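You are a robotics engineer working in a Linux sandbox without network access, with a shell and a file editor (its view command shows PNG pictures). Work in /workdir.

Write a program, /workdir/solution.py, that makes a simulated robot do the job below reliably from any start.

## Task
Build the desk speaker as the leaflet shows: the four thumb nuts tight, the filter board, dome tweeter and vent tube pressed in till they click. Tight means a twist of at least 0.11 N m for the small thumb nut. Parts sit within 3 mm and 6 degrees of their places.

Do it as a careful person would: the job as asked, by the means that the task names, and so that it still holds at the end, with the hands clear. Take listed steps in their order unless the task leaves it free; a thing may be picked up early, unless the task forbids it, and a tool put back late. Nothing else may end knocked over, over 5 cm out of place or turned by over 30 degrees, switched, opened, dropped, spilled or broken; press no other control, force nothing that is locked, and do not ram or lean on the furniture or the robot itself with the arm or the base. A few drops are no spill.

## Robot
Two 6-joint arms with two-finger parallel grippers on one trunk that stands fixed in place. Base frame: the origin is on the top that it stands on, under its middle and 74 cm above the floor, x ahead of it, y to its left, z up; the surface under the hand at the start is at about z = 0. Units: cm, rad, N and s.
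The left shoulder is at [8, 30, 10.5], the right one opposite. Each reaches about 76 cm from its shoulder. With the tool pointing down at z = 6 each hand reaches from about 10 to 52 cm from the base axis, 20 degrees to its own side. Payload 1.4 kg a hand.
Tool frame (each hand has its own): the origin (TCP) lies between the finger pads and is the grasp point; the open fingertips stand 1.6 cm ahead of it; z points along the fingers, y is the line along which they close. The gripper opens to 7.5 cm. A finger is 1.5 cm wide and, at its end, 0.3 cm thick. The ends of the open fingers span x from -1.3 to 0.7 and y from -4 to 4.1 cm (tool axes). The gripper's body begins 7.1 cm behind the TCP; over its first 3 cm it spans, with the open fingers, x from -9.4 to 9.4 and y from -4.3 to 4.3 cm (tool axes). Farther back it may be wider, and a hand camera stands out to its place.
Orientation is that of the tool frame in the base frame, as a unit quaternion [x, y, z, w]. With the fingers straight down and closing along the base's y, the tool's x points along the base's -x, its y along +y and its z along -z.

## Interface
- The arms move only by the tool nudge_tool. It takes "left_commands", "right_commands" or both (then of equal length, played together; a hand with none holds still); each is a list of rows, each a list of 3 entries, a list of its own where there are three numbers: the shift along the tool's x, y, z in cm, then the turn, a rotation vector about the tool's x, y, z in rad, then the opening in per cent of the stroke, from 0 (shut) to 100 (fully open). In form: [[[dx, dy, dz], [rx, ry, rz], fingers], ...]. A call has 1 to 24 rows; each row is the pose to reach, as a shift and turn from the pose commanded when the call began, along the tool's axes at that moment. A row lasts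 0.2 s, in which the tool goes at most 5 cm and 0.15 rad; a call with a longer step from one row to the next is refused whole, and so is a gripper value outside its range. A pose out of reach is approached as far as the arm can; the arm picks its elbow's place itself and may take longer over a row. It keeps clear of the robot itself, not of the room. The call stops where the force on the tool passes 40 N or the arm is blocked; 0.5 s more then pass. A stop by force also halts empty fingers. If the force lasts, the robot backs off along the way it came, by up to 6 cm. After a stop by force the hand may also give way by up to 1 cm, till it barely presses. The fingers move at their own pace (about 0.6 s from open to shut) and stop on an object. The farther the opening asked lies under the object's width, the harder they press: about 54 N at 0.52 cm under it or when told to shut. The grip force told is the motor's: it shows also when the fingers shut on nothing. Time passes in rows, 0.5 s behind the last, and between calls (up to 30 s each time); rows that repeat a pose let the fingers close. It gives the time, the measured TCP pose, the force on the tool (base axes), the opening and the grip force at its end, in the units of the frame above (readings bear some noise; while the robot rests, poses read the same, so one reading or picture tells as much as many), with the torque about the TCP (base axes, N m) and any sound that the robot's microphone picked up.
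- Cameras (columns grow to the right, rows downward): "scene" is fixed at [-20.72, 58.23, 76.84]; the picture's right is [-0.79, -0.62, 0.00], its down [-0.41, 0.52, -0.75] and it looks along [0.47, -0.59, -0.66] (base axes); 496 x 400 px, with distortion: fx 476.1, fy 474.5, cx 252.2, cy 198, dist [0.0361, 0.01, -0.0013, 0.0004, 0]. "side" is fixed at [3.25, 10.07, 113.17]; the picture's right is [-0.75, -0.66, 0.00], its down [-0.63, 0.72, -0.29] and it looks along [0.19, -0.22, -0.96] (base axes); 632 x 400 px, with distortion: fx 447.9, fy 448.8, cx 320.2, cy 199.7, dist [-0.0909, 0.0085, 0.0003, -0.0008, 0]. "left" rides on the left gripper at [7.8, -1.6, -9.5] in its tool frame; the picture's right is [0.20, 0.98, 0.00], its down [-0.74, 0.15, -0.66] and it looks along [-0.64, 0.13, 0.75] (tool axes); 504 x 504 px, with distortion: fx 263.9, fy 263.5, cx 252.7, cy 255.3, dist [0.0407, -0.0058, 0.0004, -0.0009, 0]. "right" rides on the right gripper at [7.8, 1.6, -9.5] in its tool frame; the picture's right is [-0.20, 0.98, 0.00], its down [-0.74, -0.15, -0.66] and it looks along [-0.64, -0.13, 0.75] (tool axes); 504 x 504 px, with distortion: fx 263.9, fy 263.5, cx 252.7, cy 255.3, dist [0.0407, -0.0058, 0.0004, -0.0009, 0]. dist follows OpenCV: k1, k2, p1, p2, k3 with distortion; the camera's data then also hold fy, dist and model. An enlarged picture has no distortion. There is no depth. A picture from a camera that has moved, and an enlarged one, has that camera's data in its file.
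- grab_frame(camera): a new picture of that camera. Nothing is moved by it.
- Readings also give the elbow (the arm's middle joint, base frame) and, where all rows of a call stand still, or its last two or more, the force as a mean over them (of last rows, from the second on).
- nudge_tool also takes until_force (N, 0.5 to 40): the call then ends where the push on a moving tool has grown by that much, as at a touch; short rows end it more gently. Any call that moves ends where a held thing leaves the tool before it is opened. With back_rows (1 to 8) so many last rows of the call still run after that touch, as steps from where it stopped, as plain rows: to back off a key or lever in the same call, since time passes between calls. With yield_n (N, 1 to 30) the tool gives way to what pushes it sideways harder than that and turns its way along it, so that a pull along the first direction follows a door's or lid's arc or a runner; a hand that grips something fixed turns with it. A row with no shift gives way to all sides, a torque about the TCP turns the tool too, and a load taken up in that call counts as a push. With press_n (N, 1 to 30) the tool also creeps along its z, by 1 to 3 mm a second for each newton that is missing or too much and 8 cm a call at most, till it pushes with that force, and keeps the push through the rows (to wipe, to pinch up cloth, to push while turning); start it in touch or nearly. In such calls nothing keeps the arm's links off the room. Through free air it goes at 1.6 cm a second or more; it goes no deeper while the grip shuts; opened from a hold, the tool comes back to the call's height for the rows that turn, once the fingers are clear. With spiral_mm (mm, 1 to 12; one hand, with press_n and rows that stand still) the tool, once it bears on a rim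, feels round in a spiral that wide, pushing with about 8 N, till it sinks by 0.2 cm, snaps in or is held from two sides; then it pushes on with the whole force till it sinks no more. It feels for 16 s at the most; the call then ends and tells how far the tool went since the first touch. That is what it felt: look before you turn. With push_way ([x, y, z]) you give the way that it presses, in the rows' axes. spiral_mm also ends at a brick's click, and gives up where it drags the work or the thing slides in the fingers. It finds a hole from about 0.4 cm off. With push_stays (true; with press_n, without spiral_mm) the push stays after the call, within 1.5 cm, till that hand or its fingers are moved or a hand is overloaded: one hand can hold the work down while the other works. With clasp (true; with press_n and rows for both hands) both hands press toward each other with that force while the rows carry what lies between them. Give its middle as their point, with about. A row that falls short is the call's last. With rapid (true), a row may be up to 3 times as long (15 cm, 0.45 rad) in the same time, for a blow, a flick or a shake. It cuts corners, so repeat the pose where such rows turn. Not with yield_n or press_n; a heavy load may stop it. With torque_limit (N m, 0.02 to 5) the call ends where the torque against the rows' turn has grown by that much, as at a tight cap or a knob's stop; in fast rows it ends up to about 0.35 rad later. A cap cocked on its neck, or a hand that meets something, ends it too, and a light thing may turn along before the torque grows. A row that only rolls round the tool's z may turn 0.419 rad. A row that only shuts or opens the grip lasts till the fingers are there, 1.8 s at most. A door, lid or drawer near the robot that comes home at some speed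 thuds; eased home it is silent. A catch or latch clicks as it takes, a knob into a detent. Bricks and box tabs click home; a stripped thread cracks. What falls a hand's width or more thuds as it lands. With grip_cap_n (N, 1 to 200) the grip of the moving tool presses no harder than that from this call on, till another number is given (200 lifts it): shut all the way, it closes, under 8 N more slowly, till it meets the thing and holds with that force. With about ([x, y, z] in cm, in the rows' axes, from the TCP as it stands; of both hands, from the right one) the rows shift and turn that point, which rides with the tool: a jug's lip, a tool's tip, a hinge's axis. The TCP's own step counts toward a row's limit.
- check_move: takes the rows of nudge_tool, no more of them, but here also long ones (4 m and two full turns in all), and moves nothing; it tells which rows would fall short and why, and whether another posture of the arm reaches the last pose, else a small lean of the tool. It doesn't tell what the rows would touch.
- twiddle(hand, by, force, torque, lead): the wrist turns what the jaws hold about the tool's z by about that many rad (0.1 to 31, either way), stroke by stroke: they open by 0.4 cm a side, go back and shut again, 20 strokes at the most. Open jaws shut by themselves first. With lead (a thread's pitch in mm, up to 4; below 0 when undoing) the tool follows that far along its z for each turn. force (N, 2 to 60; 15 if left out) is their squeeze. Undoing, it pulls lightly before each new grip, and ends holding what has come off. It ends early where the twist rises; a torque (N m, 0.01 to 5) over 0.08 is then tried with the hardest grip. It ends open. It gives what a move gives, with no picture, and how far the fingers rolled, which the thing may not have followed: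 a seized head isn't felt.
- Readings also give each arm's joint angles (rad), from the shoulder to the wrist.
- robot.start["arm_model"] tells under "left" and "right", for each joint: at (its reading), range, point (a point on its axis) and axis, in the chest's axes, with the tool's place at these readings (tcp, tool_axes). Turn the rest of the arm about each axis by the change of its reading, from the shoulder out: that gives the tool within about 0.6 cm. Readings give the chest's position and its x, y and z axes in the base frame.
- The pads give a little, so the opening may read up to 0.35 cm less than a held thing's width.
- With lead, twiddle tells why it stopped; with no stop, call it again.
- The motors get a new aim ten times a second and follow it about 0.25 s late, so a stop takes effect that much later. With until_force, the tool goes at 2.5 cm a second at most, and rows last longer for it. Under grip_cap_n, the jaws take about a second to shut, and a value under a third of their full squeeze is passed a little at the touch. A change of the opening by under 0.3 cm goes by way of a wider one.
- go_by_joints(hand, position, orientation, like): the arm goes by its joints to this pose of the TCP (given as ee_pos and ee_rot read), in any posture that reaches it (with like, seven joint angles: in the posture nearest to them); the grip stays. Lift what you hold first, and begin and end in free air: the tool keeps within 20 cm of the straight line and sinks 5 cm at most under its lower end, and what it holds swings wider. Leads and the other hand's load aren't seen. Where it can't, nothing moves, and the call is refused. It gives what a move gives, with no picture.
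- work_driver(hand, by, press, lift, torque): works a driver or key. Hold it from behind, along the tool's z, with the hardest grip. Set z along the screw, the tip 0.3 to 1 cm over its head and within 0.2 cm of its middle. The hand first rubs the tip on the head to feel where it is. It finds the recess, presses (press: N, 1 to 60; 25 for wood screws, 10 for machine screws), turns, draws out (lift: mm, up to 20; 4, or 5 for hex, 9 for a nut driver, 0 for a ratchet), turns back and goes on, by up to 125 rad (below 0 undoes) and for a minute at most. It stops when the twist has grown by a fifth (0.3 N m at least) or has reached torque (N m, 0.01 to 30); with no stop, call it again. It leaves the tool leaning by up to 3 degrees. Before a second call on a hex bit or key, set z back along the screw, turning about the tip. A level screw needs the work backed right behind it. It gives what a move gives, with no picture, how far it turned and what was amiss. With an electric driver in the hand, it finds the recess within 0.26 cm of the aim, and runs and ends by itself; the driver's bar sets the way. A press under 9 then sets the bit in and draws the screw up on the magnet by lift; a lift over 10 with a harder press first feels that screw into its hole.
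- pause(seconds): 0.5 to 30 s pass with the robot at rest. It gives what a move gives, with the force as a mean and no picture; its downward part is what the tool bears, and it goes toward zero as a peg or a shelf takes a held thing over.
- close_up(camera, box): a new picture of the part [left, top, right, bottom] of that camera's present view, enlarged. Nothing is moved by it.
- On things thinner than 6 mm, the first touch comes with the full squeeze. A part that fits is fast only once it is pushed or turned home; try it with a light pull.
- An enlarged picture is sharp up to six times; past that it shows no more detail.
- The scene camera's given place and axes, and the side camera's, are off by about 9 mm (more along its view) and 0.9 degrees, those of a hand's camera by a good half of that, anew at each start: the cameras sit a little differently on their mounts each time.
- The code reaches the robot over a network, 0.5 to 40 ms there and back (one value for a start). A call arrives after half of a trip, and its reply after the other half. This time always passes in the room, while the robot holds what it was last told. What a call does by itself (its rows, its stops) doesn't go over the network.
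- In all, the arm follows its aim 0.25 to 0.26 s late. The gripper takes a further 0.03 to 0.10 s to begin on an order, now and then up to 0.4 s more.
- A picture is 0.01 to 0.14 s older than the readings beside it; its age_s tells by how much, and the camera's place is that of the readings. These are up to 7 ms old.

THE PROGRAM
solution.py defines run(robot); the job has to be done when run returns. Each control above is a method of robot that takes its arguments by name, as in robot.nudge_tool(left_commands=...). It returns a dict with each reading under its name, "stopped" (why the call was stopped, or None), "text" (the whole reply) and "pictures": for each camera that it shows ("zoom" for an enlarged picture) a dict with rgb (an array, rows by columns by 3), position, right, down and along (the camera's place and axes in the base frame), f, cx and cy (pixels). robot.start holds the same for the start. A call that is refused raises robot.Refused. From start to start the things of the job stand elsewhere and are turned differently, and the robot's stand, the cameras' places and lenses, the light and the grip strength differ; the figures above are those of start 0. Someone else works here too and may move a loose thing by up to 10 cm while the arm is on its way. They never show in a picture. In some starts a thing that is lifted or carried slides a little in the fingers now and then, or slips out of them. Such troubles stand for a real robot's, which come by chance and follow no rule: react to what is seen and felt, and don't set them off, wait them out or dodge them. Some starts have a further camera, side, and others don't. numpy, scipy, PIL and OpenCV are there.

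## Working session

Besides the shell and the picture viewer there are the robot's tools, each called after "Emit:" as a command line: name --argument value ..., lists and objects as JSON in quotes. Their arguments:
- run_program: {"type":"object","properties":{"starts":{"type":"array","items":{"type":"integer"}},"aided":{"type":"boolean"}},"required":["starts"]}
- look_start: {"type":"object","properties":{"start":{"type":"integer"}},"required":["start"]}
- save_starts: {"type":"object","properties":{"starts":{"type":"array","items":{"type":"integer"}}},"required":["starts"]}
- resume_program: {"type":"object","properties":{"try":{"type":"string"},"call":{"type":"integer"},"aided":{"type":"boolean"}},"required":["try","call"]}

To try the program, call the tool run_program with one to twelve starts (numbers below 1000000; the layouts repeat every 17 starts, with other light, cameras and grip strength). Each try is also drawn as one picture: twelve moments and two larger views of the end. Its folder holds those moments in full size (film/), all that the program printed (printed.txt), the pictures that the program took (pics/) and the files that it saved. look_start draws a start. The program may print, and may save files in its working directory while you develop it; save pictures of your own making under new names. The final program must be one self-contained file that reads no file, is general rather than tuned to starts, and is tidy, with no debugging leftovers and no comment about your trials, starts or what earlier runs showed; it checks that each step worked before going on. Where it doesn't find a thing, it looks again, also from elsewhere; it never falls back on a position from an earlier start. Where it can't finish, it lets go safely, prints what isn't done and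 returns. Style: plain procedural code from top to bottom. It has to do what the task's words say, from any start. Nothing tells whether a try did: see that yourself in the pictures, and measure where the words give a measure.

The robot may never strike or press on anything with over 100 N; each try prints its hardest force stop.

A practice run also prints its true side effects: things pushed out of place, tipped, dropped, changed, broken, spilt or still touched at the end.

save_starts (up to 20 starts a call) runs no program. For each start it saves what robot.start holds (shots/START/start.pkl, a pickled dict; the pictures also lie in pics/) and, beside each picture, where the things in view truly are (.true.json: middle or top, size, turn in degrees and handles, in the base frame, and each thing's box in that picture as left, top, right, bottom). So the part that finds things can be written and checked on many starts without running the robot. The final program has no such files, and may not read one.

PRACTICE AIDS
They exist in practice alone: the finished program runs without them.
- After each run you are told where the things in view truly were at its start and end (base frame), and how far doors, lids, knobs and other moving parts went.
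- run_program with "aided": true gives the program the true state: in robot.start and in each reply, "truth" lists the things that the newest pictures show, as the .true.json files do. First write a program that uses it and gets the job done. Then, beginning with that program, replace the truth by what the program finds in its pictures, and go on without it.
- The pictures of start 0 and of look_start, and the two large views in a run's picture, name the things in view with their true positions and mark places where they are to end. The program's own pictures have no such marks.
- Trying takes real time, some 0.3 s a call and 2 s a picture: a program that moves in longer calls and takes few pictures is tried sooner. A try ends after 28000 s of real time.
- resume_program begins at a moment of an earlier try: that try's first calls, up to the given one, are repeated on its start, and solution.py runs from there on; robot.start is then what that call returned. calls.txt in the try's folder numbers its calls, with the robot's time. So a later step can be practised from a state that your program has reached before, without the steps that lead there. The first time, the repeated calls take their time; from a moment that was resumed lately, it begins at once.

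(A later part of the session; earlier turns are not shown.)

```bash
cd /workdir; cat src/5see.py
```

```text
# ---------------------------------------------------------------- looking at things and finding them

PARTS = ["cabinet", "baffle", "holder", "driver", "brace", "ring", "tweeter", "tube", "board"] + ["nut"] * 4 + ["dowel"] * 4
LANDMARKS = ("cabinet", "baffle", "holder", "driver")
# The colour that gives a thing away: its name, the size of the patch and how high that lies.
MARKS = {"cabinet": ("oak", 12, 4), "baffle": ("oak", 11, 2), "holder": ("pale", 8, 1.8), "driver": ("yellow", 5, 4), "brace": ("ply", 4, 1),
         "ring": ("grey", 4, 2), "tweeter": ("black", 4, 2.3), "tube": ("slate", 3, 3), "board": ("blue", 1.8, 2), "nut": ("brass", 1.5, 1),
         "dowel": ("walnut", 0.8, 1.5)}
# How often a thing looks the same in one turn about its z; 0 for round things.
SYMMETRY = {"cabinet": 1, "baffle": 1, "holder": 1, "driver": 4, "brace": 2, "board": 1, "ring": 0, "tweeter": 0, "tube": 0, "nut": 0, "dowel": 0}
GRID_X, GRID_Y = np.arange(-25.0, 100), np.arange(-85.0, 100)
CELLS = np.stack(np.meshgrid(GRID_X, GRID_Y, [0.0], indexing="ij"), -1).reshape(-1, 3)


def unfound(kind):
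    return dict(kind=kind, shape=SHAPES[kind], state="missing", failed=[])


def known(*states):
    return [thing for thing in W["things"] if thing["state"] in (states or ("loose", "held", "fitted"))]


def loose(kind):
    return [thing for thing in known("loose") if thing["kind"] == kind]


def one(kind):
    return next(thing for thing in W["things"] if thing["kind"] == kind)


def work():
    """The piece of the speaker that shows best from above."""
    return one("baffle") if one("baffle")["state"] == "fitted" else one("cabinet")


def limbs(hand):
    return list(zip(LIMBS, true_chain(hand, W[hand]["q"])[0][[0, 2, 3, 4, 5]]))


def scene_of(view, skip=None):
    back = inv(where(view["camera"]))
    bodies = [(SHAPES["mat"], np.eye(4)), (MAST, np.eye(4))] + limbs("left") + limbs("right")
    bodies += [(thing["shape"], where(thing)) for thing in [W["left"], W["right"]] + known() if thing is not skip]
    return [(body, back @ T) for body, T in bodies]


def develop(name, picture):
    """Takes out a picture's distortion and colour cast; the green mat is the reference."""
    camera, rgb = W["cameras"][name], picture["rgb"]
    focal, centre = np.array([picture["f"], picture.get("fy", picture["f"])]), np.array([picture["cx"], picture["cy"]])
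    if picture.get("dist") is not None:
        K = np.array([[focal[0], 0, centre[0]], [0, focal[1], centre[1]], [0, 0, 1]])
        maps = cv2.initUndistortRectifyMap(K, np.array(picture["dist"], float), None, K, rgb.shape[1::-1], cv2.CV_32FC1)
        rgb = cv2.remap(rgb, *maps, cv2.INTER_LINEAR, borderMode=cv2.BORDER_REPLICATE)
    smooth = cv2.GaussianBlur(rgb.astype(np.float32), (0, 0), 0.7)
    image = tones(smooth)
    green = image[(np.abs(image[..., 1] + 0.205) < 0.11) & (np.abs(image[..., 2] + 0.18) < 0.1)]
    weight = len(green) / image[..., 0].size * min(1, 264 / focal[0]) ** 2
    if len(green) > 200:
        camera["balance"] += (np.median(green, 0) - COLOURS["mat"][0] - camera["balance"]) * weight / (weight + camera["trust"])
        camera["trust"] = min(1.0, camera["trust"] + weight)
    return dict(camera=camera, smooth=smooth, image=(image - camera["balance"]).astype(np.float32), balance=camera["balance"].copy(),
                pic=DEV["pics"],  #DEV
                focal=focal, centre=centre, size=np.array(rgb.shape[1::-1]), maps={})


def snap(name, points=None):
    """A new picture from a camera, enlarged round these points of the base frame if there are any."""
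    if points is None:
        return develop(name, call("grab_frame", camera=name)["pictures"][name])
    camera = W["cameras"][name]
    uv, size = project(camera, apply(inv(where(camera)), points)), camera["size"]
    half = np.clip(np.ptp(uv, axis=0).max() / 2 + 12, 45, size.min() / 2 - 1)
    middle = np.clip((uv.min(0) + uv.max(0)) / 2, half, size - half - 1)
    return develop(name, call("close_up", camera=name, box=np.r_[middle - half, middle + half].tolist())["pictures"]["zoom"])


def around(thing, margin):
    """Corners of a box round a thing."""
    points = apply(where(thing), thing["shape"]["points"])
    return np.stack(np.meshgrid(*np.c_[points.min(0) - margin, points.max(0) + margin]), -1).reshape(-1, 3)


def bolt_turn(view, T, others):
    """How far the driver is turned from a pose, by the light that comes through its four bolt holes; None if they don't show."""
    angles = np.radians(np.arange(45, 405, 0.25))
    points = apply(T, np.c_[4.7 * np.cos(angles), 4.7 * np.sin(angles), np.full(len(angles), 3.82)])
    uv = project(view, points)
    depth, _, which = cast([(SHAPES["driver"], T)] + others, rays_of(view, uv))
    clear = minimum_filter1d((which == 0) & (depth > points[:, 2] - 0.6) & in_view(view, uv, 3), 21, mode="wrap")
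    ring = lookup(view["image"], uv[None])[0]
    light = (ring - median_filter(ring, (101, 1), mode="wrap")) * (1, 2, 2)
    light = np.where(light[:, 0] > -0.03, np.minimum(np.linalg.norm(light, axis=1), 0.35), 0) * clear
    folded = gaussian_filter1d(light.reshape(4, -1).sum(0), 5, mode="wrap")
    peak = folded.argmax()
    folded = np.roll(folded, 180 - peak) - np.median(folded)
    note("bolts", peak / 4, folded[180], np.delete(folded, np.s_[150:211]).max(), view["focal"][0] / points[0, 2])  #DEV
    if view["focal"][0] < 7 * points[0, 2] or folded[180] < max(0.15, 1.5 * np.delete(folded, np.s_[150:211]).max()):
        return None
    offset = np.average(np.arange(-20, 21), weights=np.maximum(folded[160:201] - 0.3 * folded[180], 0))
    return np.radians(((peak + offset) / 4 + 45) % 90 - 45)


def best_fit(view, thing, others, T, cov, enough, gate):
    """Share of the edges found, pose, information and share of right colours of the best fit near a pose."""
    body, best = thing["shape"], (0, T, None, 0)
    blur = blur_of(view, body, T, cov)
    for attempt in range(3 if blur > 4 else 2):
        start = search(view, body, T, 2 * cov, others) if blur > 4 or attempt else T
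        fitted, information, share = refine(view, body, start, T, cov, others)
        change, colours = untwist(inv(T) @ fitted), agreement(view, body, fitted, others)[2]
        if change @ np.linalg.solve(cov, change) < gate and colours > 0.5 and share > best[0]:
            best = share, fitted, information, colours
        if best[0] > enough + 0.15 * (blur > 8):
            break
    note_fit(view, thing, T, best, blur, cov, others)  #DEV
    return best


def accept(view, thing, fit, others):
    _, T, information, _ = fit
    turn = bolt_turn(view, T, others) if thing["kind"] == "driver" else None
    if turn is not None:
        note("bolt turn", np.degrees(turn))  #DEV
        loosen(thing, [0, 0, 0, 0, 0, abs(turn) if abs(turn) > 0.025 else 0])
        T, information = T @ at(0, 0, 0, turn), information + np.diag([0, 0, 0, 0, 0, 0.006 ** -2])
    fuse(view["camera"], thing, T, information)


def resting(T, sideways, yaw, height=0.02, lean=0.002):
    """Covariance, in a thing's own axes, of a thing that rests on the bench."""
    A = adjoint(pose(T[:3, :3].T))
    return A @ np.diag(np.square([sideways, sideways, height, lean, lean, yaw])) @ A.T


def sight(view, thing, least=0.4, shifts=(0,)):
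    """Fits a thing where it is expected, or shifted by about so many cm.

    True if it is there, False if it plainly isn't, None if the picture can't tell."""
    others, (T, _, cov) = scene_of(view, thing), relative(view["camera"], thing)
    part, pixels, match, behind = agreement(view, thing["shape"], T, others)
    if pixels < 40 or part < 0.25 and pixels < 5000:
        return None
    for shift in shifts if part > 0.5 or pixels > 12000 else shifts[:1]:
        slack, far = resting(where(thing), shift, min(0.3, 0.15 * shift), 0, 0), shift > 0.5
        fit = best_fit(view, thing, others, T, cov + slack, least + 0.1 + 0.1 * far, 20 if far else 45)
        if fit[0] > least + 0.12 * far and fit[3] > 0.75 * far:
            if shift:
                loosen(one("cabinet") if thing["state"] == "fitted" else thing, slack)
            if far and np.linalg.norm(fit[1][:3, 3] - T[:3, 3]) > 1.2:
                note("MOVED", thing["kind"], untwist(inv(T) @ fit[1]))  #DEV
                W["disturbed"] = True
            accept(view, thing, fit, others)
            return True
    return False if match < 0.35 and behind > 0.45 and part > 0.6 and pixels > 80 else None


def ways_to_rest(kind):
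    return [at(0, 0, {"baffle": 0.8, "brace": 0.6}.get(kind, 0))]


def unexplained(view):
    """Mask of the pixels in which nothing known stands before the bench."""
    columns, rows = (np.arange(1.5, n, 4) for n in view["size"])
    which = cast(scene_of(view), rays_of(view, np.stack(np.meshgrid(columns, rows), -1).reshape(-1, 2)))[2]
    return cv2.resize((which == 0).reshape(len(rows), -1).astype(np.float32), tuple(view["size"].tolist()))


def spots_of(view, kind, free):
    """Places on the bench where the picture shows a patch of the thing's colour."""
    colour, size, height = MARKS[kind]
    step, camera = size / 4, where(view["camera"])
    grid = np.stack(np.meshgrid(np.arange(-18, 92, step), np.arange(-75, 90, step), [height], indexing="ij"), -1)[:, :, 0]
    seen = apply(inv(camera), grid)
    uv = project(view, seen)
    sharp = (seen[..., 2] > 4) & (view["focal"][0] * size > (4 if size < 2 else 14) * seen[..., 2]) & (camera[2, 3] > 0.25 * seen[..., 2])
    patch = np.minimum(1, 3 * lookup(colour_map(view, colour) * (colour_map(view, "mat") < 0.15) * free, uv)) * sharp
    mat = cv2.blur(lookup(colour_map(view, "mat"), uv), (13, 13))
    score, spots = (cv2.blur(patch, (4, 4)) - 0.8 * cv2.blur(patch, (13, 13))) * (mat > 0.08), []
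    while len(spots) < 6 and score.max() > 0.22:
        i, j = np.unravel_index(score.argmax(), score.shape)
        spots.append(grid[i, j])
        score[np.linalg.norm(grid - grid[i, j], axis=2) < max(1.1 * size, 2.5)] = 0
    return spots


def discover(view, thing, spot):
    """Tries whether a missing thing lies at a spot, in each way and turn."""
    kind, body, others = thing["kind"], thing["shape"], scene_of(view)
    back, size, trials = inv(where(view["camera"])), MARKS[kind][1], []
    propped = (0.6, 0.05) if kind == "baffle" else ()
    steps = np.linspace(-1, 1, 15) * max(0.6 * size, 1.6)
    shifts = np.stack(np.meshgrid(steps, steps, [0.0]), -1).reshape(-1, 3)
    reach = max(2, min(0.6, body["radius"] / 6) * view["focal"][0] / apply(back, spot)[2])
    for rest in ways_to_rest(kind):
        folds = 1 if abs(rest[2, 2]) < 0.99 else 0 if body["turned"] else SYMMETRY[kind]
        for yaw in np.arange(0, 2 * np.pi / folds - 0.01, np.pi / 10) if folds else [0]:
            T = at(spot[0], spot[1], 0, yaw) @ rest
            scores = colour_scores(view, body, back @ T, others, np.c_[shifts @ T[:3, :3], 0 * shifts], reach)
            trials.append((scores.max(), at(*shifts[scores.argmax()]) @ T))
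    best = (0, None, None)
    for score, T in sorted(trials, key=lambda trial: -trial[0])[:3]:
        put(thing, None, T, resting(T, max(0.1 * size, 0.35), 0.15, *propped))
        expected, _, cov = relative(view["camera"], thing)
        start = search(view, body, expected, resting(T, max(0.1 * size, 0.35), 0.15, *propped) + 0.05 * cov, others)
        fitted, information, share = refine(view, body, start, expected, cov, others)
        part, pixels, match, _ = agreement(view, body, fitted, others)
        note("try", view["camera"]["name"], kind, T[:2, 3], f"score {score:.2f} share {share:.2f} part {part:.2f} px {pixels:.0f} match {match:.2f}")  #DEV
        change = untwist(inv(expected) @ fitted)
        if part > 0.55 and pixels > 50 and match > 0.75 and share > best[0] and change @ np.linalg.solve(cov, change) < 30:
            best = share, fitted, information
    if best[0] < (0.58 if kind == "dowel" else 0.5):
        return False
    T = inv(back) @ best[1]
    rest = max(ways_to_rest(kind), key=lambda way: way[2, :3] @ T[2, :3])
    T = upright(T @ inv(rest), 0) @ rest
    for other in known():
        if other["kind"] == kind and np.linalg.norm(where(other)[:3, 3] - T[:3, 3]) < 1 + 3 * doubt(view["camera"], other):
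            return False
    put(thing, None, T, resting(T, 6, 0.5, *propped))
    fuse(view["camera"], thing, *refine(view, body, best[1], *relative(view["camera"], thing)[::2], others)[:2])
    thing["state"] = "loose"
    note_found(thing)  #DEV
    if kind == "holder" and one("brace")["state"] == "missing":
        thing["shape"], one("brace")["state"] = SHAPES["empty holder"], "loose"
        put(one("brace"), thing, at(0, 0, 0.6), [0.06, 0.4, 0.05, 0.003, 0.02, 0.01])
    return True


def lose(thing):
    note("lost", thing["kind"], where(thing)[:3, 3])  #DEV
    W["unseen"] = np.maximum(W["unseen"], np.where(np.linalg.norm(CELLS - where(thing)[:3, 3], axis=1) < 14, 6, 0.3))
    thing["state"] = "missing"


def doubt(viewer, thing):
    """By how many cm a thing may be off, as seen from a camera or hand."""
    return np.sqrt(np.trace(relative(viewer, thing)[2][:3, :3]))


def observe(view, kinds=PARTS):
    """Checks the loose things in a picture, looks for the missing ones and notes what it shows of the bench."""
    for thing in [work() if thing["kind"] == "cabinet" else thing for thing in known("loose") if thing["kind"] in kinds]:
        unsure, big = doubt(view["camera"], thing), thing["kind"] in LANDMARKS
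        if unsure < 0.7 * thing["shape"]["radius"] and sight(view, thing, 0.45, (0, 4) if big else (0,)) is False and unsure < 1:
            W["disturbed"] |= big
            if thing is not work() or not known("fitted"):
                lose(thing)
    free, back = unexplained(view), inv(where(view["camera"]))
    for kind in dict.fromkeys(thing["kind"] for thing in known("missing") if thing["kind"] in kinds):
        if kind == "brace" and one("holder")["state"] == "missing":
            continue
        for spot in spots_of(view, kind, free):
            thing = next((thing for thing in known("missing") if thing["kind"] == kind), None)
            if thing and lookup(free, project(view, apply(back, spot))[None, None]) > 0.3 and discover(view, thing, spot):
                free = unexplained(view)
    note_bench(view, free)
    if kinds is PARTS:
        seen = apply(back, CELLS)
        scale = view["focal"][0] / np.linalg.norm(seen, axis=1) * (seen[:, 2] > 1) * in_view(view, project(view, seen), 0)
        mat, _, bench = masks_at(view, seen).T
        W["unseen"] *= 1 - np.interp(scale, (2, 6), (0, 1)) * np.where(bench, np.where(mat, 0.9, 0.45), 0.04)


def note_bench(view, free):
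    """Marks where a picture shows the mat and where something white, as the wall and the leaflet are, and maps the bench anew."""
    image, camera = view["image"], dict(view["camera"])
    white = ((image[..., 0] > 0.15) & (np.abs(image[..., 1]) < 0.09) & (np.abs(image[..., 2]) < 0.13)).astype(np.float32)
    mat = (cv2.blur((colour_map(view, "mat") > 0.08).astype(np.float32), (5, 5)) > 0.85).astype(np.float32)
    view["masks"] = np.dstack([mat, cv2.blur(white, (15, 15)) > 0.4, free > 0.9]).astype(np.uint8)
    if camera["name"] in HANDS:
        camera["on"] = dict(hand=camera["name"], q=camera["on"]["q"])
    if view["focal"][0] < 1.1 * camera["focal"]:
        earlier = [k for k, kept in enumerate(W["views"]) if kept["camera"]["name"] == camera["name"]]
        if len(earlier) > (13 if camera["name"] in HANDS else 2):
            del W["views"][earlier[-1]]
        W["views"].append(dict(camera=camera, masks=view["masks"], focal=view["focal"], centre=view["centre"]))
        map_bench()


def masks_at(view, seen):
    return lookup(view["masks"], project(view, seen)[None])[0] * (seen[:, 2:] > 1)


def find_leaflet(white, bare):
    """Pose of the leaflet's stand, whose footprint juts out from the wall; None if the map shows none."""
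    offsets, best = np.stack(np.meshgrid(*[np.arange(-30, 31)] * 2, [0], indexing="ij"), -1)[:, :, 0], (1.1, None)
    for yaw in np.radians(np.arange(-105, 106, 3)):
        depth, across, _ = np.moveaxis(offsets @ rz(yaw), -1, 0)
        zones = [(np.abs(depth - middle) <= deep) & (np.abs(across - side) <= wide)
                 for middle, deep, side, wide in ((4.5, 4, 0, 21.5), (-1.5, 2, 0, 21.5), (5.5, 5, 24, 2.5), (5.5, 5, -24, 2.5))]
        inside, before, left, right = (cv2.filter2D(np.float32(white) - bare, -1, zone / zone.sum(), borderType=cv2.BORDER_CONSTANT) for zone in zones)
        score = (inside - before / 2 - (left + right) / 4) * (inside > 0.7) * (before < -0.3) * (np.maximum(left, right) < 0.4) * (left + right < -0.5)
        if score.max() > best[0]:
            best = score.max(), at(*CELLS[score.argmax()], yaw)
    note("leaflet", best[0], best[1] is not None and (best[1][:2, 3], np.degrees(untwist(best[1])[5])))  #DEV
    return best[1]


def wall_or_bench(white, bare):
    """The cells of the bench and those behind its longest white edge; white beyond the other edges is the floor."""
    if bare.sum() < 500:
        return np.ones(len(CELLS), bool)
    beyond = CELLS[:, :2] @ np.array([rz(yaw)[:2, 0] for yaw in np.radians(np.arange(0, 360, 4))]).T
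    beyond -= np.percentile(beyond[bare], 99.5, axis=0)
    length = np.sum(beyond[white & (beyond.max(1) < 12)] > 0, 0)
    return (beyond.max(1) < 0) | np.any(beyond[:, length >= 0.75 * length.max()] > -2, 1)


def map_bench():
    """Works out which cells are bare mat, and how high the white obstacles can be."""
    votes, height = np.zeros((len(CELLS), 3)), np.full(len(CELLS), 45.0)
    for view in W["views"]:
        back = inv(where(view["camera"]))
        masks = masks_at(view, apply(back, CELLS))
        votes += masks * masks[:, 2:]
        for z in (2, 4, 7, 10, 14, 18, 24, 30):
            height = np.where(masks_at(view, apply(back, CELLS + (0, 0, z)))[:, 0], np.minimum(height, z), height)
    grid = (len(GRID_X), len(GRID_Y))
    W["bare"] = votes[:, 0] > 0.3 * votes[:, 2]
    white = ((votes[:, 1] > 0.45 * votes[:, 2]) & ~W["bare"]).astype(np.uint8).reshape(grid)
    white = cv2.morphologyEx(cv2.morphologyEx(white, cv2.MORPH_OPEN, np.ones((3, 3))), cv2.MORPH_CLOSE, np.ones((15, 15)))
    white = white * wall_or_bench(white.ravel() > 0, W["bare"]).reshape(grid)
    leaflet = find_leaflet(white, W["bare"].reshape(grid))
    W["fixtures"] = [(MAST, np.eye(4))] + ([] if leaflet is None else [(LEAFLET, leaflet)])
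    if leaflet is not None:
        white[np.all(np.abs(apply(inv(leaflet), CELLS) - (8, 0, 0)) < (11, 26, 1), 1).reshape(grid)] = 0
    tall = cv2.morphologyEx((white * (~W["bare"] * height).reshape(grid)).astype(np.float32), cv2.MORPH_OPEN, np.ones((5, 5)))
    W["tall"] = cv2.dilate(tall, np.ones((11, 11)))
    outside, inside = (cv2.distanceTransform(mask.astype(np.uint8), cv2.DIST_L2, 5) for mask in (tall < 5, tall >= 5))
    W["to tall"] = outside - inside
    W["sighted"] = votes[:, 2] > 0
    bare, other = (mask.reshape(grid).astype(np.uint8) for mask in (W["bare"], W["sighted"] & ~W["bare"]))
    empty = cv2.morphologyEx(bare, cv2.MORPH_CLOSE, np.ones((9, 9))) > cv2.morphologyEx(other, cv2.MORPH_OPEN, np.ones((2, 2)))
    W["space"] = cv2.distanceTransform(empty.astype(np.uint8), cv2.DIST_L2, 5).ravel()
```

```bash
cd /workdir; cat src/6move.py src/7survey.py
```

```text
# ---------------------------------------------------------------- moving without hitting anything

STROKE = 7.5
SHAKE = np.array([0.014, 0.02, -0.018, 0.018, 0.014, 0.014])
# How far the tool sweeps, in cm, for one rad of each joint.
SWEEP = np.array([45, 45, 35, 22, 18, 12])
# Lift of the forearm and fold of the arm, in rad, that a path may take to get over things.
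DETOURS = [(0, 0), (0.1, 0.06), (0.2, 0.12), (0.1, 0.3), (0.35, 0.2), (0.25, 0.45), (0.55, 0.35), (0.4, 0.7), (0.75, 0.6)]


def call(name, **arguments):
    reply = getattr(W["robot"], name)(**arguments)
    if "left_ee_pos" in reply:
        read_arms(reply)
    heard = str(reply.get("heard"))
    if "snap" in heard or "pop" in heard:
        W["clicked"] = "pop" not in heard
    note_call(name, arguments, reply)  #DEV
    return reply


def hand_points(hand, gap):
    """Points on the fingers, the gripper's body and its camera, each with the room that it needs."""
    points, sections = [], np.array(FINGER)
    for z in (1.6, 1.1, 0.5, -0.2, -0.9, -1.8, -2.8, -3.9, -5.1, -6.6):
        back, inner, outer = (np.interp(-z, -sections[:, 0], column) for column in sections.T[1:])
        points += [(x, k * (gap / 2 + y), z, 0.17 - 0.06 * z) for x in np.linspace(0.68, back, 2 + int(0.7 - back))
                   for y in (inner, outer) for k in SIDES]
    points += [(x, y, z, 0.8) for x in np.linspace(-9.4, 5, 8) for y in (-4.2, -1.4, 1.4, 4.2) for z in (-7.1, -12) if x < 0 or abs(y) < 2 or z < -8]
    housing = apply(camera_mount(hand), [(x, y, z) for x in (-2.2, 0, 2.2) for y in (-2.2, 0, 2.2) for z in (0, -2.5)])
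    return np.vstack([points, np.c_[housing, np.full(len(housing), 0.8)]])


def edge_points(body, T, room):
    """Points along the edges of a body, thinned out, each with the room that it needs."""
    a, b = body["points"][body["ends"][:, 0]], body["points"][body["ends"][:, 1]]
    points = np.vstack([a + (b - a) * share for share in np.linspace(0, 1, 16)])
    points = points[np.unique(np.round(points / min(1.5, body["radius"] / 3)), axis=0, return_index=True)[1]]
    return np.c_[apply(T, points), np.full(len(points), room)]


def arm_points(frames):
    """Balls along the upper arm, the forearm and the wrist."""
    balls = [(2, (0, 0, 15)), (3, (0, 0, 0)), (3, (4, 0, 6)), (3, (14, 0, 6)), (4, (0, 0, 0)), (5, (0, 0, 0)), (6, (0, 0, -4))]
    return np.array([(*apply(frames[k], point), 5.0) for k, point in balls])


def obstacles(hand, skip=None, arms=True):
    """What a hand has to keep clear of; without arms, the other arm is taken to be out of the way."""
    other = HANDS[hand == "left"]
    bodies = W["fixtures"] + limbs(hand)[:1] + (limbs(other) + [(W[other]["shape"], where(W[other]))] if arms else limbs(other)[:1])
    bodies += [(body, at(*BASE[side][:2], 0)) for body, side in zip(KEEP_OUT, (hand, other))]
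    return bodies + [(thing["shape"], where(thing)) for thing in known() if thing is not skip and thing is not W[hand]["load"]]


def on_grid(field, points):
    cell = np.clip(np.round(points[:, :2] - CELLS[0, :2]).astype(int), 0, (len(GRID_X) - 1, len(GRID_Y) - 1))
    return field.reshape(len(GRID_X), -1)[cell[:, 0], cell[:, 1]]


def distances(points, bodies, limit=7.0):
    """From each point to the nearest body or tall obstacle."""
    nearest = np.minimum(limit, np.maximum(on_grid(W["to tall"], points), points[:, 2] - on_grid(W["tall"], points)))
    for body, T in bodies:
        local = (points[:, :3] - T[:3, 3]) @ T[:3, :3]
        near = np.nonzero(np.linalg.norm(local - body["middle"], axis=1) < body["radius"] + limit)[0]
        if len(near):
            d = local[near].astype(np.float32) @ body["planes"][:, :3].T + np.where(body["lids"], -1e3, body["planes"][:, 3])
            d = np.maximum.reduceat(d, body["starts"], axis=1)
            for h in np.nonzero(body["hole"])[0]:
                d[:, :h] = np.maximum(d[:, :h], -d[:, h:h + 1])
            nearest[near] = np.minimum(nearest[near], d[:, ~body["hole"]].min(1))
    return nearest


def clearance(hand, qs, points, bodies, tools=None, floors=0.0):
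    """For each posture, how much more room than it needs the arm has; points ride with the tool."""
    chains = [true_chain(hand, q)[0] for q in qs]
    tools = [frames[-1] for frames in chains] if tools is None else tools
    riding = np.vstack([np.c_[apply(T, points[:, :3]), points[:, 3]] for T in tools])
    balls = np.vstack([arm_points(frames) for frames in chains])
    rooms = [(distances(p, bodies, limit) - p[:, 3]).reshape(len(qs), -1).min(1) for p, limit in ((riding, 3.0), (balls, 7.0))]
    return np.min(rooms + [(p[:, 2] - p[:, 3]).reshape(len(qs), -1).min(1) - floors for p in (riding, balls)], 0)


def riding_points(hand):
    arm = W[hand]
    points = hand_points(hand, max(arm["gap"], arm["opening"]))
    if not arm["load"]:
        return points
    return np.vstack([points, edge_points(arm["load"]["shape"], relative(arm, arm["load"])[0], 1.2 if arm["load"]["kind"] == "cabinet" else 0.2)])


def filled(corners):
    """Joint readings, close together, along straight legs from corner to corner."""
    return np.vstack([np.linspace(a, b, 2 + int(np.abs(b - a) @ SWEEP / 2.5)) for a, b in zip(corners, corners[1:])])


def is_free(trip, *corners):
    """Whether a path keeps its distance from everything; less is asked near the trip's ends."""
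    path = filled(corners)
    apart = np.abs(path[:, None] - trip["ends"]) @ SWEEP
    needed, floors = np.minimum(trip["margin"], (trip["rooms"] + 0.12 * apart).min(1)), np.minimum(4.0, (trip["lows"] + 0.15 * apart).min(1))
    return all(np.all(clearance(trip["hand"], path[k::4], trip["points"], trip["bodies"], None, floors[k::4]) >= needed[k::4])
               for k in (2, 0, 1, 3) if k < len(path))


def explore(trip):
    """Grows trees of free legs from both ends of a trip until they meet. Returns the corners, or None."""
    trees, rng = [[[q]] for q in trip["ends"]], W["rng"]
    for n in range(700):
        own, other = trees[n % 2], trees[1 - n % 2]
        target = posture(trip["hand"], *rng.uniform((-2.2, 16, 8, -0.2, -1.9), (2.2, 44, 34, 0.9, 1.9)))
        if n % 3:
            target = own[rng.integers(len(own))][-1] + rng.normal(0, 5 / SWEEP)
        near = min(own, key=lambda way: np.abs(way[-1] - target) @ SWEEP)
        q = np.clip(near[-1] + (target - near[-1]) * min(1, 30 / (np.abs(target - near[-1]) @ SWEEP)), *trip["limits"])
        if (chain(trip["hand"], q)[-1, 2, 2] < -0.2 or n % 3) and is_free(trip, near[-1], q):
            own.append(near + [q])
            across = min(other, key=lambda way: np.abs(way[-1] - q) @ SWEEP)
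            if is_free(trip, q, across[-1]):
                return (own[-1] + across[::-1])[::1 - 2 * (n % 2)]
    return None


def route(hand, goal, margin):
    """A path of joint readings from where the arm is to a goal that keeps this margin, or None."""
    ends, points, bodies = np.array([W[hand]["q"], goal]), riding_points(hand), obstacles(hand)
    trip = dict(hand=hand, ends=ends, points=points, bodies=bodies, margin=margin, limits=(LOW + 0.07, HIGH - 0.07),
                rooms=np.minimum(margin, clearance(hand, ends, points, bodies)) - 0.15,
                lows=[max(0, apply(where(dict(hand=hand, q=q)), points[:, :3])[:, 2].min() - 2.5) for q in ends])
    if trip["rooms"][1] < -1.2:
        note("goal blocked", trip["rooms"])  #DEV
        return None
    detours = [np.array([0, -fold, fold - lift, lift * 0.8, 0, 0]) for lift, fold in DETOURS]
    for pair in [(d, d) for d in detours] + [pair for d in detours[2:] for pair in ((d, detours[0]), (detours[0], d))]:
        corners = [ends[0], *np.clip(ends + pair, *trip["limits"]), goal]
        if is_free(trip, *corners):
            return filled(corners)
    corners = explore(trip)
    note("explore", margin, corners and len(corners))  #DEV
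    if corners is None:
        return None
    kept = [0]
    while kept[-1] < len(corners) - 1:
        kept.append(next(k for k in range(len(corners) - 1, kept[-1], -1) if k == kept[-1] + 1 or is_free(trip, corners[kept[-1]], corners[k])))
    return filled([corners[k] for k in kept])


def between(A, B, count):
    way = untwist(inv(A) @ B)
    return [A @ twist(way * (k + 1) / count) for k in range(count)]


def nudge(hand, poses, openings=None, **options):
    """Commands the tool, as the arm reads it, through these poses, and keeps track of where the command has got to."""
    arm, steps, fingers, scale = W[hand], [], [], 3 if "rapid" in options else 1
    for before, T, opening in zip([arm["aimed"]] + poses, poses, openings or [arm["opening"]] * len(poses)):
        way = untwist(inv(before) @ T) / scale
        steps += between(before, T, 1 + int(max(np.linalg.norm(way[:3]) / 4.8, np.linalg.norm(way[3:]) / 0.145)))
        fingers += [min(100.0, 100 * opening / STROKE)] * (len(steps) - len(fingers))
        arm["opening"] = opening
    for first in range(0, len(steps), 24):
        start, part = arm["aimed"], steps[first:first + 24]
        rows = [[row[:3].tolist(), row[3:].tolist(), f] for row, f in zip((untwist(inv(start) @ T) for T in part), fingers[first:])]
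        reply = call("nudge_tool", **{hand + "_commands": rows}, **options)
        here, arm["aimed"] = chain(hand, arm["q"])[-1], part[-1]
        reply["whole"] = not reply["stopped"] and "out of reach" not in reply["text"]
        if "row's line" in reply["text"]:
            passed = [start] + [T for a, b in zip([start] + part, part) for T in between(a, b, 12)]
            arm["aimed"] = min(passed, key=lambda T: np.linalg.norm(T[:3, 3] - here[:3, 3]))
        elif not reply["whole"]:
            arm["aimed"] = here
        if not reply["whole"]:
            break
    return reply


def follow(hand, path):
    """Runs along a path, easing in and out. False if the arm was stopped."""
    tools = [chain(hand, q)[-1] for q in path]
    pace = (3.4, 0.11) if W[hand]["load"] else (4.2, 0.125)
    steps = [untwist(inv(a) @ b) for a, b in zip(tools, tools[1:])]
    marks = np.r_[0, np.cumsum([max(np.linalg.norm(s[:3]) / pace[0], np.linalg.norm(s[3:]) / pace[1], 1e-6) for s in steps])]
    for part in np.array_split(np.linspace(0, marks[-1], 601), 1 + int(marks[-1] / 21.5)):
        count = 3 + int(part[-1] - part[0])
        speed = np.minimum(1, np.minimum(np.arange(count) + 1, count - np.arange(count)) / 2)
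        along = part[0] + (part[-1] - part[0]) * np.cumsum(speed) / speed.sum()
        qs = np.array([np.interp(along, marks, column) for column in path.T]).T
        if not nudge(hand, [chain(hand, q)[-1] for q in qs])["whole"]:
            return False
    return True


def travel(hand, goal, margins=(1.0, 0.3)):
    """Takes the arm through free air to these joint readings. After a stop it tries a wider berth first."""
    if joint_room(goal) < 0:
        note("travel", hand, goal, "out of range")  #DEV
        return False
    for tries in (margins, (2.0, *margins)):
        path = next((path for path in (route(hand, goal, margin) for margin in tries) if path is not None), None)
        note("travel", hand, goal, "no route" if path is None else len(path))  #DEV
        if path is None:
            return False
        if follow(hand, path):
            return True
    return False


def as_read(hand, T):
    return chain(hand, readings_for(hand, T))[-1]


def line(hand, T, step, most=24):
    """Poses on the straight way to where the tool really is at T, so many cm apart."""
    start, end = W[hand]["aimed"], as_read(hand, T)
    way = untwist(inv(start) @ end)
    return between(start, end, min(most, 1 + int(max(np.linalg.norm(way[:3]) / step, np.linalg.norm(way[3:]) / 0.06))))


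def shift(hand, T, step=1.2, **options):
    return nudge(hand, line(hand, T, step), **options)


def land(hand, T, step=1.2):
    """Goes to a pose in free air and shakes off the joints' friction there; what is left over is the arm's sag."""
    q = readings_for(hand, T)
    nudge(hand, line(hand, T, step, 14) + [chain(hand, q + SHAKE * share)[-1] for share in (1, -0.9, 0.75, -0.6, 0.45, -0.3, 0.15, 0)])
    W[hand]["aimed"] = chain(hand, W[hand]["q"])[-1]


def rise(hand, height, step=1.2):
    """Lifts the tool straight up, as far as the arm's reach allows."""
    T = where(W[hand])
    while height > 0.3 and joint_room(readings_for(hand, at(0, 0, height) @ T)) < 0:
        height -= 0.3
    return shift(hand, at(0, 0, height) @ T, step)


def set_fingers(hand, opening, **options):
    W[hand]["opening"] = min(opening, STROKE)
    return nudge(hand, [W[hand]["aimed"]] * 2, **options)


def posture(hand, turn, reach, height, tilt, roll=0.0):
    """Joint readings for the tool at a turn about the shoulder, a reach from it and a height, tilted outward."""
    T = at(*BASE[hand][:2], 0, turn) @ pose(ry(-tilt) @ rz(roll) @ DOWN, (reach, 0, height))
    return joint_angles(hand, T) - W["x"][W[hand]["states"][OFFSET]]


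def park(hand):
    """Lifts an arm out of the other's way."""
    outward = 1 if hand == "left" else -1
    for turn, reach in ((0.7, 30), (0.35, 30), (0, 30), (0, 36), (-0.2, 36), (-0.5, 36)):
        q = posture(hand, outward * turn, reach, 26, 0.6)
        if clearance(hand, [q], riding_points(hand), obstacles(hand))[0] > 1.5 and travel(hand, q):
            return


def use(hand):
    """Clears the way for a hand."""
    if W["working"] not in (None, hand):
        park(W["working"])
    W["working"] = hand
# ---------------------------------------------------------------- getting to know the arms and the bench

# Reach, height, tilt and roll of the tool when its camera scans the bench.
LOOKOUTS = [(30, 22, 0.4, 0), (24, 15, 0.05, 0), (36, 24, 0.5, 0), (46, 21, 0.55, 0), (17, 14, 0, 0)]
LOOKOUTS += [(reach, height, tilt, k * roll) for k in SIDES for reach, height, tilt, roll in
             ((30, 15, 0.08, 1.9), (40, 18, 0.25, 1.3), (32, 20, 0.3, 0.9), (46, 14, 0.3, 1.6), (50, 18, 0.5, 1.5), (58, 14, 0.7, 1.5))]


def unhidden(eye, points, bodies):
    """Which points can be seen from a place."""
    return cast([(body, at(*-eye) @ T) for body, T in bodies], points - eye)[0] > 0.98


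def lookouts(hand, worth, points, done, screens):
    """Clear postures for looking, best first by the worth of the points that come into view."""
    lens, found = dict(focal=264.0, centre=252.0), []
    for turn in np.arange(-1.8, 1.81, 0.3):
        for lookout in LOOKOUTS:
            q = posture(hand, turn, *lookout)
            if joint_room(q) > 0.03 and all(np.abs(q - other).max() > 0.35 for other in done):
                camera = true_chain(hand, q)[0][-1] @ camera_mount(hand)
                seen = apply(inv(camera), points)
                u, v = project(lens, seen).T
                shown = (seen[:, 2] > 5) & (u > 20) & (u < 484) & (v > 20) & (v < np.interp(np.abs(u - 270), (60, 110, 190), (330, 250, 310)))
                shown[shown] = unhidden(camera[:3, 3], points[shown], screens)
                gain = worth[shown] @ np.interp(264 / np.linalg.norm(seen[shown], axis=1), (2.5, 6), (0, 1))
                found.append((gain / (1 + 0.08 * np.abs(q - W[hand]["q"]).sum()), q))
    body, bodies = riding_points(hand), obstacles(hand, arms=False)
    for gain, q in sorted(found, key=lambda entry: -entry[0]):
        under = apply(chain(hand, q)[-1], body[:, :3])
        if on_grid(W["sighted"] | (np.abs(CELLS[:, 1]) < 36) & (CELLS[:, 0] < 45), under).mean() > 0.6 and clearance(hand, [q], body, bodies)[0] > 1.8:
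            yield gain, q


def scan(hand, offers, done):
    """Goes to the first of these lookouts that can be reached and takes in what is seen from there."""
    use(hand)
    for gain, q in offers:
        done.append(q)
        if travel(hand, q, (1.0,)):
            note("scan", hand, gain)  #DEV
            observe(snap(hand))
            return


def find_fingers(hand):
    """Learns how the camera sits on its mount from the fingers in its picture, trying them at several distances."""
    arm, backdrop = W[hand], [(SHAPES["backdrop"], np.eye(4))]
    for opening, depths in ((7.4, np.arange(-2, 2.1, 0.15)), (2.5, (-0.1, 0, 0.1))):
        set_fingers(hand, opening)
        view = snap(hand, apply(where(arm), [(x, y * (opening / 2 + 1.5), z) for x, z in ((0.7, 3), (0.7, -4), (-4, -3)) for y in SIDES]))
        (T, _, cov), fits = relative(view["camera"], arm), []
        for _ in range(2):
            start = refine(view, arm["shape"], search(view, arm["shape"], T, 2 * cov, backdrop), T, cov, backdrop)[0]
            tips = apply(start, (0, 0, 1.2))
            fits += [refine(view, arm["shape"], at(*tips * d / np.linalg.norm(tips)) @ start, T, cov, backdrop) for d in depths]
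        fitted, information, share = max(fits, key=lambda fit: fit[2])
        note("fingers", hand, f"share {share:.2f}", untwist(inv(T) @ fitted)[:3])  #DEV
        if share > 0.3:
            fuse(view["camera"], arm, fitted, information)


def overlook():
    """Checks the big things with the fixed cameras."""
    for name in W["cameras"]:
        if name not in HANDS:
            observe(snap(name), LANDMARKS)


def calibrate():
    """Finds the big things, and learns each arm's faults by looking at them from several postures."""
    overlook()
    for hand in HANDS:
        view = snap(hand)
        note_bench(view, unexplained(view))
    for hand in HANDS:
        travel(hand, posture(hand, 0, 28, 14, 0.05))
        land(hand, where(W[hand]))
        find_fingers(hand)
        park(hand)
    for hand in HANDS:
        done = []
        for _ in range(3):
            marks = [thing for thing in known("loose") if thing["kind"] in LANDMARKS]
            points = np.vstack([around(thing, 0) for thing in marks] or [CELLS[::50]])
            scan(hand, list(islice(lookouts(hand, np.ones(len(points)), points, done, []), 12)), done)
    use(None)
    overlook()


def likely_places():
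    """Points spread over the bench by how likely it is that a missing thing lies there, and the worth of each."""
    reach = np.min([np.linalg.norm(CELLS - BASE[hand], axis=1) for hand in HANDS], 0)
    company = np.min([np.linalg.norm(CELLS - where(thing)[:3, 3], axis=1) for thing in known()] + [reach + 10], 0)
    near_mat = cv2.dilate(W["bare"].reshape(len(GRID_X), -1).astype(np.uint8), np.ones((7, 7))).ravel() > 0
    vacant = distances(CELLS + (0, 0, 0.5), obstacles("left", arms=False), 1.0) > 0.3
    total = np.cumsum(W["unseen"] * (reach < 85) * vacant * np.where(near_mat, 1, 0.25 * ~W["sighted"]) * (0.3 + np.exp(-company / 15)))
    return np.full(300, total[-1] / 300), CELLS[np.searchsorted(total, np.arange(0.5, 300) * total[-1] / 300)] + (0, 0, 0.5)


def best_tile(name, worth, points, done):
    """The place in a fixed camera's view that is most worth enlarging, and that worth."""
    camera = W["cameras"][name]
    seen = apply(inv(where(camera)), points)
    shown = in_view(camera, project(camera, seen), 0) & (cast(scene_of(dict(camera=camera)), seen)[0] > 0.98)
    for middle in done:
        shown &= np.abs(points - middle).max(1) > 14
    gains = (np.abs(points[:, None] - points).max(2) < 14) @ (worth * shown)
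    return gains.max(), points[gains.argmax()]


def survey(wanted, looks=24):
    """Looks where the bench has been seen least, with whichever camera shows that best, until wanted() holds."""
    done = {name: [] for name in W["cameras"]}
    for _ in range(looks):
        if wanted():
            break
        worth, points = likely_places()
        offers = {name: list(islice(lookouts(name, worth, points, done[name], obstacles(name, arms=False)), 5)) if name in HANDS
                  else [best_tile(name, worth, points, done[name])] for name in done}
        ease = {name: 3 if name not in HANDS else 1.3 if name == W["working"] else 1 for name in done}
        name = max(done, key=lambda name: ease[name] * offers[name][0][0] if offers[name] else 0)
        if name in HANDS:
            scan(name, offers[name], done[name])
        else:
            note("tile", name, *offers[name][0])  #DEV
            done[name].append(offers[name][0][1])
            observe(snap(name, done[name][-1] + [(13 * a, 13 * b, 0) for a, b in CORNERS]))
    return wanted()
```

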